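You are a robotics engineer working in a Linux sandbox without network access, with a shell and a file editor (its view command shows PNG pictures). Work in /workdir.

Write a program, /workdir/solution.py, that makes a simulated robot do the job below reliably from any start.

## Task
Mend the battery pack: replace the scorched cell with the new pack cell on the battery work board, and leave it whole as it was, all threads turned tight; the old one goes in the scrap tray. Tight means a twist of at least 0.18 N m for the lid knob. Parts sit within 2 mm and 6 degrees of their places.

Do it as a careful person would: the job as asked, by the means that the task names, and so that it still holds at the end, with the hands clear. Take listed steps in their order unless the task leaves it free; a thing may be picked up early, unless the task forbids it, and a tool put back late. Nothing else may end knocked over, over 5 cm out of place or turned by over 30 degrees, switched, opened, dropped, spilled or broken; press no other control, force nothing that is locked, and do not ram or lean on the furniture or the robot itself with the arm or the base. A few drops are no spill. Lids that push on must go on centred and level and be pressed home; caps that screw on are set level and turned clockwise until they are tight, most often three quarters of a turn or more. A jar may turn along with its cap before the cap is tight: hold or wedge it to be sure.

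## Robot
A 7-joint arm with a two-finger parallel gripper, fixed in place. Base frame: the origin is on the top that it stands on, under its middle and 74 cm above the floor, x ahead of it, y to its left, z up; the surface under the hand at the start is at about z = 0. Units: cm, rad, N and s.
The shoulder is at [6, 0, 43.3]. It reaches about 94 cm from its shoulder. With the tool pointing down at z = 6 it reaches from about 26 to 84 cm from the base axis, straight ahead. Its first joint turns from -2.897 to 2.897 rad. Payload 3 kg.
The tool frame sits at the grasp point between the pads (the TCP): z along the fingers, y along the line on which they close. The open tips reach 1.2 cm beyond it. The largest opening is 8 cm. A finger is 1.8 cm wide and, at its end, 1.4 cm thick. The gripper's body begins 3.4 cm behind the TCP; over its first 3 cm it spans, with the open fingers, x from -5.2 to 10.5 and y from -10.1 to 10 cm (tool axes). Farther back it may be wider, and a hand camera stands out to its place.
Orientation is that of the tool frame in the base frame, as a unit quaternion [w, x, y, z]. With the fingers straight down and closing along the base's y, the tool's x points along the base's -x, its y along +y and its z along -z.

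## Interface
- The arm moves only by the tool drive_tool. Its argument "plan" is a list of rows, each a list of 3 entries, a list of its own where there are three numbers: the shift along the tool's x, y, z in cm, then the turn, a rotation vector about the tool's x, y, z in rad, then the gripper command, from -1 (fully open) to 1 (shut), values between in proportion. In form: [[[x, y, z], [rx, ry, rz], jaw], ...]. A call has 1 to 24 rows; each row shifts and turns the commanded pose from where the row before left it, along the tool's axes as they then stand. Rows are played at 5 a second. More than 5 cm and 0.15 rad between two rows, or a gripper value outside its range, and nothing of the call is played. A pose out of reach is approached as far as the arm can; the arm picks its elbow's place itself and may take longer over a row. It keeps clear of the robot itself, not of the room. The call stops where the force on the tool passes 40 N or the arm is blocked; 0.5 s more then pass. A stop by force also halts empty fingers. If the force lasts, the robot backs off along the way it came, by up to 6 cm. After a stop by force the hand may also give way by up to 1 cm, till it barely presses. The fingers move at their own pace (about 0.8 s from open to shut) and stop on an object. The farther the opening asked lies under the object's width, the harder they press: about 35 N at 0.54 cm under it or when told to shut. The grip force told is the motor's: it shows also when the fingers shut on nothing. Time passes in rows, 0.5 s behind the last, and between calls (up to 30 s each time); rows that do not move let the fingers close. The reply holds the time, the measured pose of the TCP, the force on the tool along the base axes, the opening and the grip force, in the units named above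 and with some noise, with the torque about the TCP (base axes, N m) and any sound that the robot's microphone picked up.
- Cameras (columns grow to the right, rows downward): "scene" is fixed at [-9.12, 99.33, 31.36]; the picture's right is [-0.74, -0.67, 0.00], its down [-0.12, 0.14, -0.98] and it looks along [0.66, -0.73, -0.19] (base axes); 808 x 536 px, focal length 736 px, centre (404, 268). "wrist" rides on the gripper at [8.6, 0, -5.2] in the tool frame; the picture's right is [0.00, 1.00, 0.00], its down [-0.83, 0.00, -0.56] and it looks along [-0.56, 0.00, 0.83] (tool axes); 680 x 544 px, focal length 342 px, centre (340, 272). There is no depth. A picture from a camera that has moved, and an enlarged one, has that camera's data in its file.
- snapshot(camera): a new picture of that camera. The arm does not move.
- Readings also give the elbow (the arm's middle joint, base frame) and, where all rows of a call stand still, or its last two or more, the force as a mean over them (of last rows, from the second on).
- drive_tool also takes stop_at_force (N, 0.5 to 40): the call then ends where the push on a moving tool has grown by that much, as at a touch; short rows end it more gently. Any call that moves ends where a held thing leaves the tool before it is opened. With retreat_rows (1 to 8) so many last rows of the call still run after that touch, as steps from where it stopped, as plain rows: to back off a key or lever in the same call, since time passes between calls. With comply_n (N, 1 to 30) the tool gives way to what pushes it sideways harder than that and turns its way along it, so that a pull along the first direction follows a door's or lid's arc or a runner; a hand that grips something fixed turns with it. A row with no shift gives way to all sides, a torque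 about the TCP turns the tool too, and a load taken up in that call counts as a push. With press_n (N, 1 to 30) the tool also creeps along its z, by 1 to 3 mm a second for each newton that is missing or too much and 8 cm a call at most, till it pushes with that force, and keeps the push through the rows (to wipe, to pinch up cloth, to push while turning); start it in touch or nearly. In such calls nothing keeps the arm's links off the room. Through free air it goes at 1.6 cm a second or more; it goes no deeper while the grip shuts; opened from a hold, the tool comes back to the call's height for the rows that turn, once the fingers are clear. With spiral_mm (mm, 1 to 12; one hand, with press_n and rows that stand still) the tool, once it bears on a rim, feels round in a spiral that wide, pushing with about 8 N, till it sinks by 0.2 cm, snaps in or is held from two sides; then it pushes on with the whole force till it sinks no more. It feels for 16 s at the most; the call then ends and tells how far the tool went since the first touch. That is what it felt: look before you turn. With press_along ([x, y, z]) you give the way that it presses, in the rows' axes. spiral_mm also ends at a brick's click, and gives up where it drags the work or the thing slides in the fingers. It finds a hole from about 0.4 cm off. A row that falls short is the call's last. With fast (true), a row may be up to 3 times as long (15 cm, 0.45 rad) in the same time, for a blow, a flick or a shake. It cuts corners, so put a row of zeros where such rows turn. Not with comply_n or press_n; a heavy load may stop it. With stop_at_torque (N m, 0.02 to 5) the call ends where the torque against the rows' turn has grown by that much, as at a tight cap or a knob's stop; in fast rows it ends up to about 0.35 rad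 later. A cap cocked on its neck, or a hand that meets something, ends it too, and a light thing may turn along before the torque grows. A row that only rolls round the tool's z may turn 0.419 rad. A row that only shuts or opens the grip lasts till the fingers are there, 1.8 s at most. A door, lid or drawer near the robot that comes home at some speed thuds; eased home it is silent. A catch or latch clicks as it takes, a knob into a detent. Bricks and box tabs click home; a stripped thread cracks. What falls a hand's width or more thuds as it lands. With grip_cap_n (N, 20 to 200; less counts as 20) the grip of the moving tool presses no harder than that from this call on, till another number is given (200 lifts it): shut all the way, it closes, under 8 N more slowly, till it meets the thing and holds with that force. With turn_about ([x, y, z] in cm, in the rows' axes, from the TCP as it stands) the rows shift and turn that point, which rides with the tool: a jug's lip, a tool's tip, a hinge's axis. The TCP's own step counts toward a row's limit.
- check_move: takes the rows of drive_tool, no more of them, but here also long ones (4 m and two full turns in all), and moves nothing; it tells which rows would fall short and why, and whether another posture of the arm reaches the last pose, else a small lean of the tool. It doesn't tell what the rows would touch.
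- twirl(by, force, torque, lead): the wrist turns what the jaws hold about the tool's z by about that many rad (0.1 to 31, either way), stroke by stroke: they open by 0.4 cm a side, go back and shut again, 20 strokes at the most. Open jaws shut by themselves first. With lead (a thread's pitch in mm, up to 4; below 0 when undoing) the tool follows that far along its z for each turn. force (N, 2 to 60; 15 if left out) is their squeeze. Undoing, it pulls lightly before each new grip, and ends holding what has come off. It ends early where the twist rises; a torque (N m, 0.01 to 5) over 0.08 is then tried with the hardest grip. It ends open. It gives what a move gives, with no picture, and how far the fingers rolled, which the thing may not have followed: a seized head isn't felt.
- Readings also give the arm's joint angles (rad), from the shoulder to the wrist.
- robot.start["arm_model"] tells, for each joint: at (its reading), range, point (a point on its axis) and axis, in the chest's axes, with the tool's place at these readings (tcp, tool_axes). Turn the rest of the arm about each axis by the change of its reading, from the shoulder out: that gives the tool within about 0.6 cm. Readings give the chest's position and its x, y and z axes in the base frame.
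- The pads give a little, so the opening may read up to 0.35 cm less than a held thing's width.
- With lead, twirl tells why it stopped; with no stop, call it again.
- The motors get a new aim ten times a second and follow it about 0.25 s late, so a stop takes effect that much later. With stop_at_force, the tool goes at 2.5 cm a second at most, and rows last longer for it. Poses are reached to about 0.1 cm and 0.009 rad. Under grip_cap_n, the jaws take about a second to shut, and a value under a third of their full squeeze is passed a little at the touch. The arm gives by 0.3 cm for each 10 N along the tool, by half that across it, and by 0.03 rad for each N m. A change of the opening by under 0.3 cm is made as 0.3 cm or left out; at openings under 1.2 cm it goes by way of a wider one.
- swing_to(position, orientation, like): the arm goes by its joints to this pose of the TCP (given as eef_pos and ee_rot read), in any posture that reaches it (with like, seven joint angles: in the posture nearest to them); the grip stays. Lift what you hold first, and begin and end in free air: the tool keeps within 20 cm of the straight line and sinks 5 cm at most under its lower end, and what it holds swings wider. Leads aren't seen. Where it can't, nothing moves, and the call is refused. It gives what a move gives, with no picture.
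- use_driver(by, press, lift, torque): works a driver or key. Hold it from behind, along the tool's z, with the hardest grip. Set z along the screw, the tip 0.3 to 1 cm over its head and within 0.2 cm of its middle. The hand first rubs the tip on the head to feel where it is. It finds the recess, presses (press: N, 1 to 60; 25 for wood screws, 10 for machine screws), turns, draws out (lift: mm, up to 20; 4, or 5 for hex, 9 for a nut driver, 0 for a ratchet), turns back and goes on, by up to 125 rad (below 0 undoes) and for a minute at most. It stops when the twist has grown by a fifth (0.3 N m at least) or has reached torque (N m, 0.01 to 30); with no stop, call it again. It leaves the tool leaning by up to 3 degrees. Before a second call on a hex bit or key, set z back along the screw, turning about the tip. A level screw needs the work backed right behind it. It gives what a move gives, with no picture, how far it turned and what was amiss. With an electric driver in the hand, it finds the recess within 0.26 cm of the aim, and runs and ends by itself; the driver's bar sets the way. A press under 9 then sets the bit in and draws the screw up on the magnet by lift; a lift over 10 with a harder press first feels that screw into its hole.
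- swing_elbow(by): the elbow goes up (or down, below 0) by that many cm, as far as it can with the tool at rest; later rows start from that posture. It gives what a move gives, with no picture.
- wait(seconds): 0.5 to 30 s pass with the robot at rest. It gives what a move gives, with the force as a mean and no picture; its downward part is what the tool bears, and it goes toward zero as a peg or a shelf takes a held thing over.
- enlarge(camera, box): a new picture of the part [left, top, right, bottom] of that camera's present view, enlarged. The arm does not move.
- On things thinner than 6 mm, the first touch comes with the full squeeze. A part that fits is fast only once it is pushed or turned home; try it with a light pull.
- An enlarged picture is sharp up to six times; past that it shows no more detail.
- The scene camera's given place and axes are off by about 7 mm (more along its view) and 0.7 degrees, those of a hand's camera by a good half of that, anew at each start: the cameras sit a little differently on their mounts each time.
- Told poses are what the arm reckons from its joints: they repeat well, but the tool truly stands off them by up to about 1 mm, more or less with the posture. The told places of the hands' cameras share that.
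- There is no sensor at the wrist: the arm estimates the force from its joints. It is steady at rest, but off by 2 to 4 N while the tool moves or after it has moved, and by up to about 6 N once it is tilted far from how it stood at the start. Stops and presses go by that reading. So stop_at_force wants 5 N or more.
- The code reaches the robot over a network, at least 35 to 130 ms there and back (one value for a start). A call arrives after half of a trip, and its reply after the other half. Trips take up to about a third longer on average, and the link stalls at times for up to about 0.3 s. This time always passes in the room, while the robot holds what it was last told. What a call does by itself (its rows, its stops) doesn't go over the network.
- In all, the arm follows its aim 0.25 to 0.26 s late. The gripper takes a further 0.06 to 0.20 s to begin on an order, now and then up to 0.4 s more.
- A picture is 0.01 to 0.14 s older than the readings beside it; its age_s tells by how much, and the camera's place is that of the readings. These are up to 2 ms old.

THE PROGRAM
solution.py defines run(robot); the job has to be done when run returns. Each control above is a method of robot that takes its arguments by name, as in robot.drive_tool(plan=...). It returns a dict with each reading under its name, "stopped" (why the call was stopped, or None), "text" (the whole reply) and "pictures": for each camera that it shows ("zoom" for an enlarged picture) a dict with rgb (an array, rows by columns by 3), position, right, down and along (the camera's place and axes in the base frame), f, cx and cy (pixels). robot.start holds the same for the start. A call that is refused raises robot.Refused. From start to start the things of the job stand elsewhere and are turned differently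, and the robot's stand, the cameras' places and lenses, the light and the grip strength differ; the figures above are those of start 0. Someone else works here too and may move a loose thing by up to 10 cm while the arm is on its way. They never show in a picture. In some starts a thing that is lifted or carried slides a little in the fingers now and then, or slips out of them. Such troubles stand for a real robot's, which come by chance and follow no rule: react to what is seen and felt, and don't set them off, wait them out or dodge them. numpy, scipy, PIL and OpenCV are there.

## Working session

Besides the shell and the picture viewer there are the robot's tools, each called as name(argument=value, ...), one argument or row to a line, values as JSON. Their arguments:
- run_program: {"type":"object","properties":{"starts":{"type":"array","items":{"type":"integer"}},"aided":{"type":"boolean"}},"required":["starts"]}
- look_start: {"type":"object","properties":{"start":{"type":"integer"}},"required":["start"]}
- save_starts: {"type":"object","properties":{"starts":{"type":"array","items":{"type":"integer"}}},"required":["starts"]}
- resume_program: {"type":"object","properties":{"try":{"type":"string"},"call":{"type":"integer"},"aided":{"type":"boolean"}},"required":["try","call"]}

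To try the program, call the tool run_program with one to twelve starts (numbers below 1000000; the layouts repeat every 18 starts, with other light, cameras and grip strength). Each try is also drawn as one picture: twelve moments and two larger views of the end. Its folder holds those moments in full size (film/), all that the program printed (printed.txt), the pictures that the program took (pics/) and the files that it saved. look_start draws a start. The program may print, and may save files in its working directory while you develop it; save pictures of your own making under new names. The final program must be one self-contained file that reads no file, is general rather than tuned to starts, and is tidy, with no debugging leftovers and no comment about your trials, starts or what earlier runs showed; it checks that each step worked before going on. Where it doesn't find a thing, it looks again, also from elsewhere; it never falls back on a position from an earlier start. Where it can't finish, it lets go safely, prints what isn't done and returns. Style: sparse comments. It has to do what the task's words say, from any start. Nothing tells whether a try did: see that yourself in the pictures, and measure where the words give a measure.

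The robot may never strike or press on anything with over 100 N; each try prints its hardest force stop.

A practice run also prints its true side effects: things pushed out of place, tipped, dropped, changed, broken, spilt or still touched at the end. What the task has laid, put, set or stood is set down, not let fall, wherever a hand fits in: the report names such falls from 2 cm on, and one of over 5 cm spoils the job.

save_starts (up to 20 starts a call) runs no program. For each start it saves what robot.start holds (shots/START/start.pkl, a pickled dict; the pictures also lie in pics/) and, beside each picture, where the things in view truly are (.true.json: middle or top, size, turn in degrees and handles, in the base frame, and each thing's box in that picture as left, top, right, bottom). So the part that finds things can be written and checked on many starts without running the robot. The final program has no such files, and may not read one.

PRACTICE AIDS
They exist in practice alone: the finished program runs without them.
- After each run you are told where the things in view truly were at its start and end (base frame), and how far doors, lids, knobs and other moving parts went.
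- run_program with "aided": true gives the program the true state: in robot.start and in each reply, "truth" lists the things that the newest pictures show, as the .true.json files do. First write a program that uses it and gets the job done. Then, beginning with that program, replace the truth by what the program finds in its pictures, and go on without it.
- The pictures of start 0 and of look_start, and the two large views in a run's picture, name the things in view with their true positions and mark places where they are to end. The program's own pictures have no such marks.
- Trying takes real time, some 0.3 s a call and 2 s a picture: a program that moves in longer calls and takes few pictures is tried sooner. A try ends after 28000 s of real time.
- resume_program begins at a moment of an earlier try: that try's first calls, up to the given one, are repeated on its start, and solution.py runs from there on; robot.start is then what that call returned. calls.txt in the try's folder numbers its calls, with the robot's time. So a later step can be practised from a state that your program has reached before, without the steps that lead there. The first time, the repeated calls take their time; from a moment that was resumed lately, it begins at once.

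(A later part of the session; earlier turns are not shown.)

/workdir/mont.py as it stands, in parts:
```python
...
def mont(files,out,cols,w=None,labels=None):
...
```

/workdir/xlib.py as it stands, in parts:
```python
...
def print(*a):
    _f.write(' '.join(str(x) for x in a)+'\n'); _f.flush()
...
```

View /workdir/v/a.png

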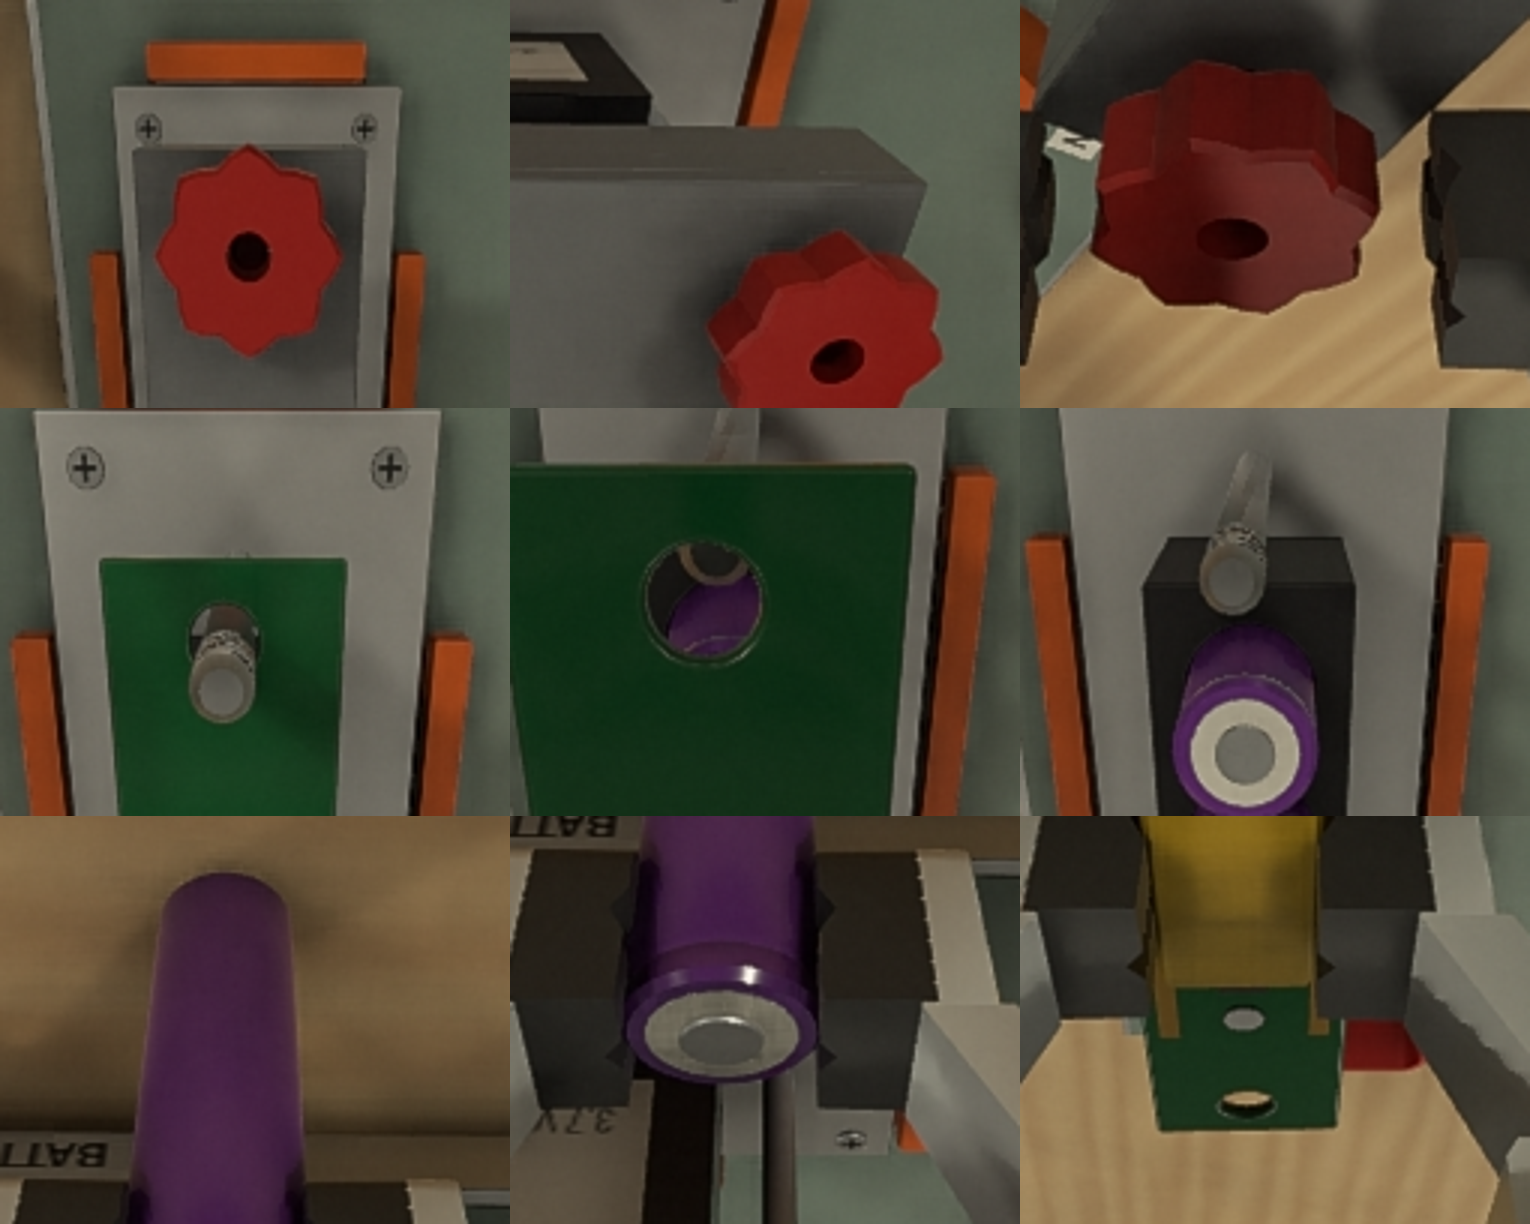

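```bash
cd /workdir; ls; cat xlib.py; cat x1.py; nproc; free -g
```

```text
mont.py
pics
pr.py
runs
shots
solution.py
start0
v
x1.py
xlib.py
import numpy as np, pickle, time
from scipy.spatial.transform import Rotation as Rot
_f=open('log.txt','w')
def print(*a):
    _f.write(' '.join(str(x) for x in a)+'\n'); _f.flush()
DOWN=np.diag([-1.,1,-1])
def Rz(a): return Rot.from_rotvec([0,0,a]).as_matrix()
def Ry(a): return Rot.from_rotvec([0,a,0]).as_matrix()
def tool(yaw,lean=0): return Rz(yaw)@Ry(-lean)@DOWN
def jaw(w): return float(np.clip(1-w/4,-1,1))
az=lambda p:np.arctan2(p[1],p[0]-6)
class A:
    def __init__(s,robot,resume=False):
        s.r=robot; s.last=robot.start; s.j=-1.; s.log=[]; s.t0=time.time()
        if resume: s.call('wait',seconds=.5)
        if s.last['grip_force']>5: s.j=1.
        elif s.last['grip_width']<7.9: s.j=jaw(s.last['grip_width'])
        s.cp,s.cR=s.p,s.R
    @property
    def p(s): return np.array(s.last['eef_pos'],float)
    @property
    def R(s):
        w,x,y,z=s.last['ee_rot']; return Rot.from_quat([x,y,z,w]).as_matrix()
    @property
    def yaw(s): return np.arctan2(-s.cR[0,1],s.cR[1,1])
    @property
    def q7(s): return s.last['joint angles'][6]
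    def call(s,name,**k):
        r=getattr(s.r,name)(**k)
        if 'eef_pos' in r:
            s.last=r
            extra=[l for l in r['text'].split('\n') if not l.startswith(('chest','elbow','truth','time','eef','ee_','force','mean','ft_','grip_','joint','stops so'))]
            e='' if not hasattr(s,'cp') else f"e{(s.p-s.cp).round(2)}{(Rot.from_matrix(s.R@s.cR.T).as_rotvec()*1000).round()}"
            print(f"#{s.r._n} {r['time']} {time.time()-s.t0:.0f} {name[:5]}",{a:b for a,b in k.items() if a!='plan'} or '',r['eef_pos'],e,'F',r['force'],'Tz',r['ft_torque'][2],'g',r['grip_width'],r['grip_force'],'q7',s.q7,' | '.join(extra)[:200])
        return r
    def path(s,poses,**k):
        for i in range(0,len(poses),24):
            rows=[]; p0=s.cp
            for p,R,j in poses[i:i+24]:
                sh=(s.cR.T@(p-s.cp)).round(2); rv=Rot.from_matrix(s.cR.T@R).as_rotvec().round(3)
                if abs(rv[2])>.15: rv[:2]=0
                rows.append([sh.tolist(),rv.tolist(),j]); s.cp=s.cp+s.cR@sh; s.cR=s.cR@Rot.from_rotvec(rv).as_matrix(); s.j=j
            r=s.call('drive_tool',plan=rows,**k)
            if r['stopped'] or 'press_n' in k:
                if r['stopped'] and 'on the row' in r['text'] and np.linalg.norm(s.cp-p0)>1e-3:
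                    d=(s.cp-p0)/np.linalg.norm(s.cp-p0); s.cp=p0+d*((s.p-p0)@d)
                else: s.cp,s.cR=s.p,s.R
                if r['stopped']: break
        return r
    def go(s,p,yaw=None,lean=0,j=None,step=4.,**k):
        p=np.array(p,float); y0=s.yaw; l0=-Rot.from_matrix(Rz(-y0)@s.cR@DOWN.T).as_rotvec()[1]
        yaw=y0 if yaw is None else yaw
        q=s.q7+az(p)-az(s.p); d=(yaw-y0+np.pi)%(2*np.pi)-np.pi
        d=min([d,d-2*np.pi,d+2*np.pi],key=lambda d:abs(q-d+.785))
        j=s.j if j is None else j; p0=s.cp
        n=int(max(1,np.ceil(np.linalg.norm(p-p0)/step),np.ceil(np.hypot(d,lean-l0)/.135)))
        r=s.path([(p0+(p-p0)*i/n,tool(y0+d*i/n,l0+(lean-l0)*i/n),j) for i in range(1,n+1)],**k)
        if np.linalg.norm(s.p-p)>1 and 'stop_at_force' not in k and 'press_n' not in k: s.save(); raise RuntimeError('short')
        return r
    def roll(s,d,dz,j,rate=.41,**k):
        n=int(np.ceil(abs(d)/rate)); p0,y0=s.cp,s.yaw
        pre=[(p0,s.cR,j)] if j!=s.j else []; R0=s.cR
        return s.path(pre+[(p0+[0,0,dz*i/n],R0@Rz(-d*i/n),j) for i in range(1,n+1)],**k)
    def goto_meas(s,p,tol=.04,tries=4):
        for i in range(tries):
            e=np.array(p)-s.p
            if np.abs(e[:2]).max()<tol: break
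            s.path([(s.cp+e*[.8,.8,0],s.cR,s.j)])
    def grip(s,j,n=1,**k): return s.path([(s.cp,s.cR,j)]*n,**k)
    def snap(s,cam='wrist',box=None,tag=''):
        r=s.call('snapshot',camera=cam) if box is None else s.call('enlarge',camera=cam,box=box)
        pic=list(r['pictures'].values())[0]
        s.log.append(dict(tag=tag,pic=pic,p=s.p,R=s.R,truth=r.get('truth'),w=s.last['grip_width']))
        return r
    def zoom(s,cam,P,half,tag=''):
        c=s.r.start['pictures'][cam] if cam=='scene' and 'scene' in s.r.start['pictures'] else SCENE
        d=np.array(P)-c['position']; z=d@c['along']; u=c['cx']+c['f']*(d@c['right'])/z; v=c['cy']+c['f']*(d@c['down'])/z; h=c['f']*half/z
        return s.snap(cam,[int(max(0,u-1.5*h)),int(max(0,v-h)),int(min(808,u+1.5*h)),int(min(536,v+h))],tag)
    def save(s): pickle.dump(s.log,open('log.pkl','wb'))
def things(r,name): return [x for x in r['truth'] if x['name']==name]
def show(r,*names): print('   T',[(x['name'],x.get('centre'),x.get('yaw'),x.get('tilt'),x.get('foot_top_z')) for x in r['truth'] if any(n in x['name'] for n in names)])
def run(robot):
    a=A(robot)
    lid=things(robot.start,'pack lid')[0]
    ks=[np.array(k['centre']) for k in things(robot.start,'lid knob')]
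    c=(np.array(lid['centre'])+ks[0]+ks[1])/3; c[2]=0; yaw=np.radians(lid['yaw'])
    L=lambda x,y,z: c+Rz(yaw)@[x,y,z]
    mode=0 if c[0]<55 else 1 if c[1]<-10 else 2
    a.go([*a.p[:2],36]); a.go(L(0,0,36),yaw)
    K=L(-6.8,0,12.3)
    a.go(K+[0,0,4],yaw,j=jaw(3.8)); a.go(K,step=1.5); r=a.snap(tag='knob'); show(r,'knob')
    def peek(): r=a.snap(); show(r,'knob','lid','case')
    if mode==0:
        a.grip(1,3)
        for i in range(6): a.path([(a.cp,a.cR@Rz(-.03),1)]+[(a.cp,a.cR@Rz(-.03),1)]*3)
        peek()
        for i in range(4): a.path([(a.cp,a.cR@Rz(-.14),1)]+[(a.cp,a.cR@Rz(-.14),1)]*3)
        peek()
        for i in range(22):
            a.path([(a.cp,a.cR@Rz(.08),1)]+[(a.cp,a.cR@Rz(.08),1)]*3)
            if i%4==3: peek()
    elif mode==1:
        a.roll(2.0,.03,1); peek(); a.grip(jaw(3.7))
        for tq in (.2,.3,.45,.7,1.,1.5):
            a.call('twirl',by=4,torque=tq,lead=1.); peek()
    else:
        a.roll(1.5,.03,1); peek()
        for tq in (.2,.3,.3,.45,.45,.7,1.):
            a.roll(-2.4,0,1,rate=.1,stop_at_torque=tq); a.grip(1,3); peek(); a.grip(jaw(3.7)); a.grip(jaw(3.7),2)
    a.save()
2
               total        used        free      shared  buff/cache   available
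Mem:               3           0           3           0           0           3
Swap:              0           0           0
```

View /workdir/start0/pics/000_scene.png

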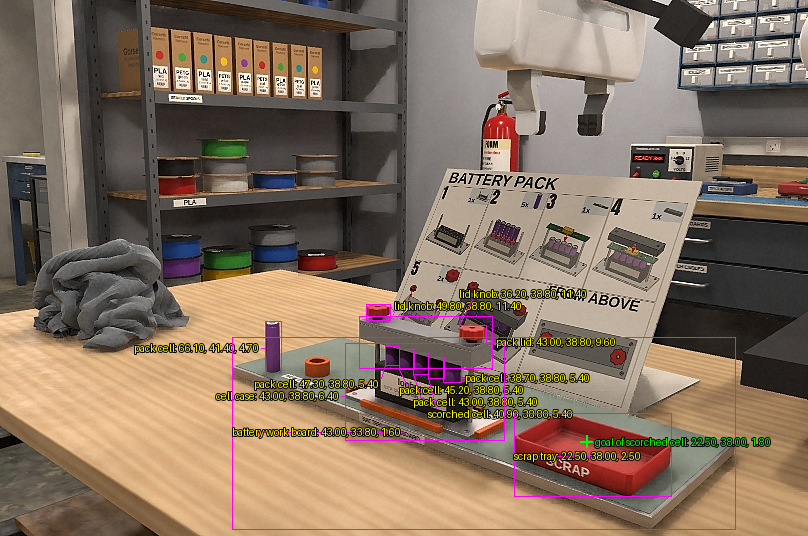

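View /workdir/start0/pics/000_wrist.png

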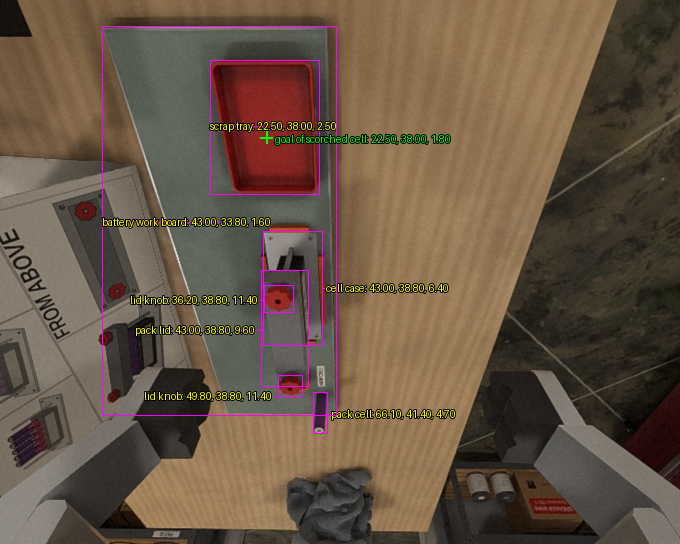

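```bash
cd /workdir; ls runs runs/007_start4 shots/0 shots/0/pics; cat mont.py; python3 - <<'E'
import pickle,numpy as np
L=pickle.load(open('runs/007_start4/log.pkl','rb'))
for i,e in enumerate(L): print(i,e['tag'],e['p'],e['pic']['rgb'].shape,round(e['pic']['f']),e['w'])
print(L[0]['pic'].keys())
for t in L[0]['truth']: print(t)
E
```

```text
runs:
002_start1
003_start1
004_start1
005_start1
006_start3
006_start6
007_start22
007_start24
007_start25
007_start4
007_start6
007_start7
008_start1
008_start3
008_start6

runs/007_start4:
calls.txt
film
film.png
log.pkl
pics
printed.txt
solution.py

shots/0:
pics
start.pkl

shots/0/pics:
000_scene.json
000_scene.png
000_scene.true.json
000_wrist.json
000_wrist.png
000_wrist.true.json
import sys
from PIL import Image, ImageDraw
def mont(files,out,cols,w=None,labels=None):
    ims=[Image.open(f).convert('RGB') if isinstance(f,str) else (f if isinstance(f,Image.Image) else Image.fromarray(f)) for f in files]
    if w: ims=[i.resize((w,int(i.height*w/i.width)),Image.LANCZOS) for i in ims]
    W=max(i.width for i in ims);H=max(i.height for i in ims)
    rows=(len(ims)+cols-1)//cols
    M=Image.new('RGB',(W*cols,H*rows))
    for k,i in enumerate(ims):
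        M.paste(i,((k%cols)*W,(k//cols)*H))
        if labels: ImageDraw.Draw(M).text(((k%cols)*W+3,(k//cols)*H+3),str(labels[k]),fill=(255,255,0))
    M.save(out)
if __name__=='__main__':
    mont(sys.argv[4:],sys.argv[1],int(sys.argv[2]),int(sys.argv[3]) or None,[f[-28:] for f in sys.argv[4:]])
0 top [64.17  9.24 36.06] (544, 680, 3) 342 7.99
1 cal [64.2   9.35 24.03] (544, 680, 3) 342 7.99
2 hand [64.2   9.35 24.03] (536, 808, 3) 2576 7.99
3 cal [62.8  10.73 18.05] (544, 680, 3) 342 7.99
4 hand [62.8  10.73 18.05] (536, 808, 3) 2631 7.99
5 cal [61.35  6.5  22.03] (544, 680, 3) 342 7.99
6 hand [61.35  6.5  22.03] (536, 808, 3) 2514 7.99
7 cal [65.63  7.97 18.  ] (544, 680, 3) 342 7.99
8 hand [65.63  7.97 18.  ] (536, 808, 3) 2580 7.99
9 knob [59.37  4.52 12.36] (544, 680, 3) 342 3.79
10 knob up [59.36  4.48 13.55] (544, 680, 3) 342 2.69
11 knob down [47.88  7.21  3.01] (544, 680, 3) 342 2.64
12 parked [47.87  7.15 15.97] (544, 680, 3) 342 3.96
13 knob [68.98 14.18 12.26] (544, 680, 3) 342 3.96
14 knob up [68.96 14.18 13.52] (544, 680, 3) 342 2.71
15 knob down [50.79  4.32  4.09] (544, 680, 3) 342 2.71
16 parked [50.73  4.35 15.92] (544, 680, 3) 342 4.01
17 lid [64.17  9.41 15.97] (544, 680, 3) 342 5.62
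18 lid held [64.21  9.34  9.99] (544, 680, 3) 342 3.58
19 lid up [64.2   9.4  13.99] (544, 680, 3) 342 3.6
20 lid parked [ 55.38 -12.94  16.05] (544, 680, 3) 342 5.59
21 contact [64.16  9.2  15.94] (544, 680, 3) 342 3.6
22 contact held [64.2   9.35 10.36] (544, 680, 3) 342 1.51
23 contact up [64.16  9.29 14.3 ] (544, 680, 3) 342 1.51
24 contact parked [ 59.99 -17.51  16.05] (544, 680, 3) 342 3.62
25 cells [64.19  9.37 15.97] (544, 680, 3) 342 3.62
26  [64.19  9.37 15.97] (536, 808, 3) 4933 3.62
27 old held [65.65 10.84  8.26] (544, 680, 3) 342 1.73
28 old up [65.68 10.83 15.98] (544, 680, 3) 342 1.73
29 scrap [76.64 22.97 18.03] (544, 680, 3) 342 3.55
30 empty [65.72 10.83 14.  ] (544, 680, 3) 342 3.55
31 empty [71.35 16.53 13.98] (544, 680, 3) 342 3.55
32 empty [71.35 16.53 13.98] (544, 680, 3) 1163 3.55
33 new [66.28 -1.4  17.08] (544, 680, 3) 342 3.55
34 new [66.32 -1.43  9.53] (544, 680, 3) 342 3.55
35 new held [66.28 -1.45  6.11] (544, 680, 3) 342 1.73
36 new over [65.67 10.86 15.33] (544, 680, 3) 342 1.73
37 new in [65.75 10.86  8.31] (544, 680, 3) 342 1.73
38 cells [65.65 10.86 16.01] (544, 680, 3) 342 3.22
39 contact again [ 60.07 -17.62  15.96] (544, 680, 3) 342 3.62
40 contact reheld [ 59.98 -17.5    1.68] (544, 680, 3) 342 1.51
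41 contact over [64.15  9.41 13.3 ] (544, 680, 3) 342 1.51
42 contact in [64.19  9.3  10.37] (544, 680, 3) 342 1.51
43 contact on [64.16  9.33 15.97] (544, 680, 3) 342 3.6
44 lid again [ 55.54 -13.    16.02] (544, 680, 3) 342 5.62
45 lid reheld [ 55.43 -12.86   1.51] (544, 680, 3) 342 3.6
46 lid over [64.21  9.31 13.33] (544, 680, 3) 342 3.6
47 lid in [64.19  9.35  9.99] (544, 680, 3) 342 3.6
48 lid on [64.14  9.32 15.99] (544, 680, 3) 342 5.59
49 knob reheld [50.78  4.2   4.01] (544, 680, 3) 342 2.62
50 knob over [69.02 14.21 13.62] (544, 680, 3) 342 0.0
51 knob on [69.04 14.2  13.57] (544, 680, 3) 342 0.0
52 turn [69.04 14.18 13.57] (544, 680, 3) 342 0.0
53 turn [68.98 14.18 13.44] (544, 680, 3) 342 0.0
54 knob reheld [47.91  7.22  2.86] (544, 680, 3) 342 2.66
55 knob over [59.36  4.53 13.59] (544, 680, 3) 342 2.66
56 knob on [59.36  4.5  12.56] (544, 680, 3) 342 2.66
57 turn [59.38  4.47 12.49] (544, 680, 3) 342 2.66
58 turn [59.44  4.44 12.5 ] (544, 680, 3) 342 2.69
dict_keys(['position', 'right', 'down', 'along', 'f', 'cx', 'cy', 'age_s', 'rgb'])
{'name': 'pack cell', 'centre': [61.2, 6.3, 5.4], 'size': [1.8, 1.8, 6.5], 'yaw': 45.0, 'tilt': 0, 'foot_top_z': [2.2, 8.7]}
{'name': 'pack cell', 'centre': [62.7, 7.8, 5.4], 'size': [1.8, 1.8, 6.5], 'yaw': 45.0, 'tilt': 0, 'foot_top_z': [2.2, 8.7]}
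{'name': 'pack cell', 'centre': [64.2, 9.4, 5.4], 'size': [1.8, 1.8, 6.5], 'yaw': 45.0, 'tilt': 0, 'foot_top_z': [2.2, 8.7]}
{'name': 'pack cell', 'centre': [66.3, -1.4, 3.3], 'size': [1.8, 1.8, 6.5], 'yaw': -7.0, 'tilt': 0, 'foot_top_z': [0.0, 6.5]}
{'name': 'pack cell', 'centre': [67.2, 12.4, 5.4], 'size': [1.8, 1.8, 6.5], 'yaw': 45.0, 'tilt': 0, 'foot_top_z': [2.2, 8.7]}
{'name': 'pack lid', 'centre': [64.2, 9.4, 9.6], 'size': [16.2, 3.6, 2.2], 'yaw': 45.0, 'tilt': 0, 'foot_top_z': [8.5, 10.7]}
{'name': 'lid knob', 'centre': [59.4, 4.5, 11.4], 'size': [2.8, 2.8, 1.5], 'yaw': 45.0, 'tilt': 0, 'foot_top_z': [10.7, 12.2]}
{'name': 'lid knob', 'centre': [69.0, 14.2, 11.4], 'size': [2.8, 2.8, 1.5], 'yaw': 45.0, 'tilt': 0, 'foot_top_z': [10.7, 12.2]}
{'name': 'scorched cell', 'centre': [65.7, 10.9, 5.4], 'size': [1.8, 1.8, 6.5], 'yaw': 45.0, 'tilt': 0, 'foot_top_z': [2.2, 8.7]}
{'name': 'scrap', 'top': [78.1, 24.4, 1.8], 'size': [11.4, 8.4], 'yaw': 45.0}
{'name': 'cell case', 'centre': [64.2, 9.4, 6.4], 'size': [18.0, 6.4, 9.9], 'yaw': 45.0, 'tilt': 0, 'foot_top_z': [1.4, 11.3]}
{'name': 'battery work board', 'centre': [60.7, 12.9, 1.6], 'size': [58.0, 20.0, 3.2], 'yaw': 45.0, 'tilt': 0, 'foot_top_z': [0.0, 3.2]}
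{'name': 'battery pack leaflet', 'centre': [43.0, 26.8, 13.3], 'size': [42.0, 19.3, 26.5], 'yaw': 46.0, 'tilt': 0, 'foot_top_z': [0.0, 26.5]}
{'name': 'scrap tray', 'centre': [78.1, 24.4, 2.5], 'size': [12.0, 9.0, 2.2], 'yaw': 45.0, 'tilt': 0, 'foot_top_z': [1.4, 3.6]}
```

```bash
cd /workdir; python3 - <<'E'
import pickle,numpy as np
from mont import mont
L=pickle.load(open('runs/007_start4/log.pkl','rb'))
idx=[0,1,3,9,10,12]
mont([L[i]['pic']['rgb'] for i in idx],'v/a.png',3,None,[f"{i} {L[i]['tag']}" for i in idx])
idx=[17,19,21,23,25,28]
mont([L[i]['pic']['rgb'] for i in idx],'v/b.png',3,None,[f"{i} {L[i]['tag']}" for i in idx])
idx=[30,33,36,41,46,55]
mont([L[i]['pic']['rgb'] for i in idx],'v/c.png',3,None,[f"{i} {L[i]['tag']}" for i in idx])
E
```

```text
(no output)
```

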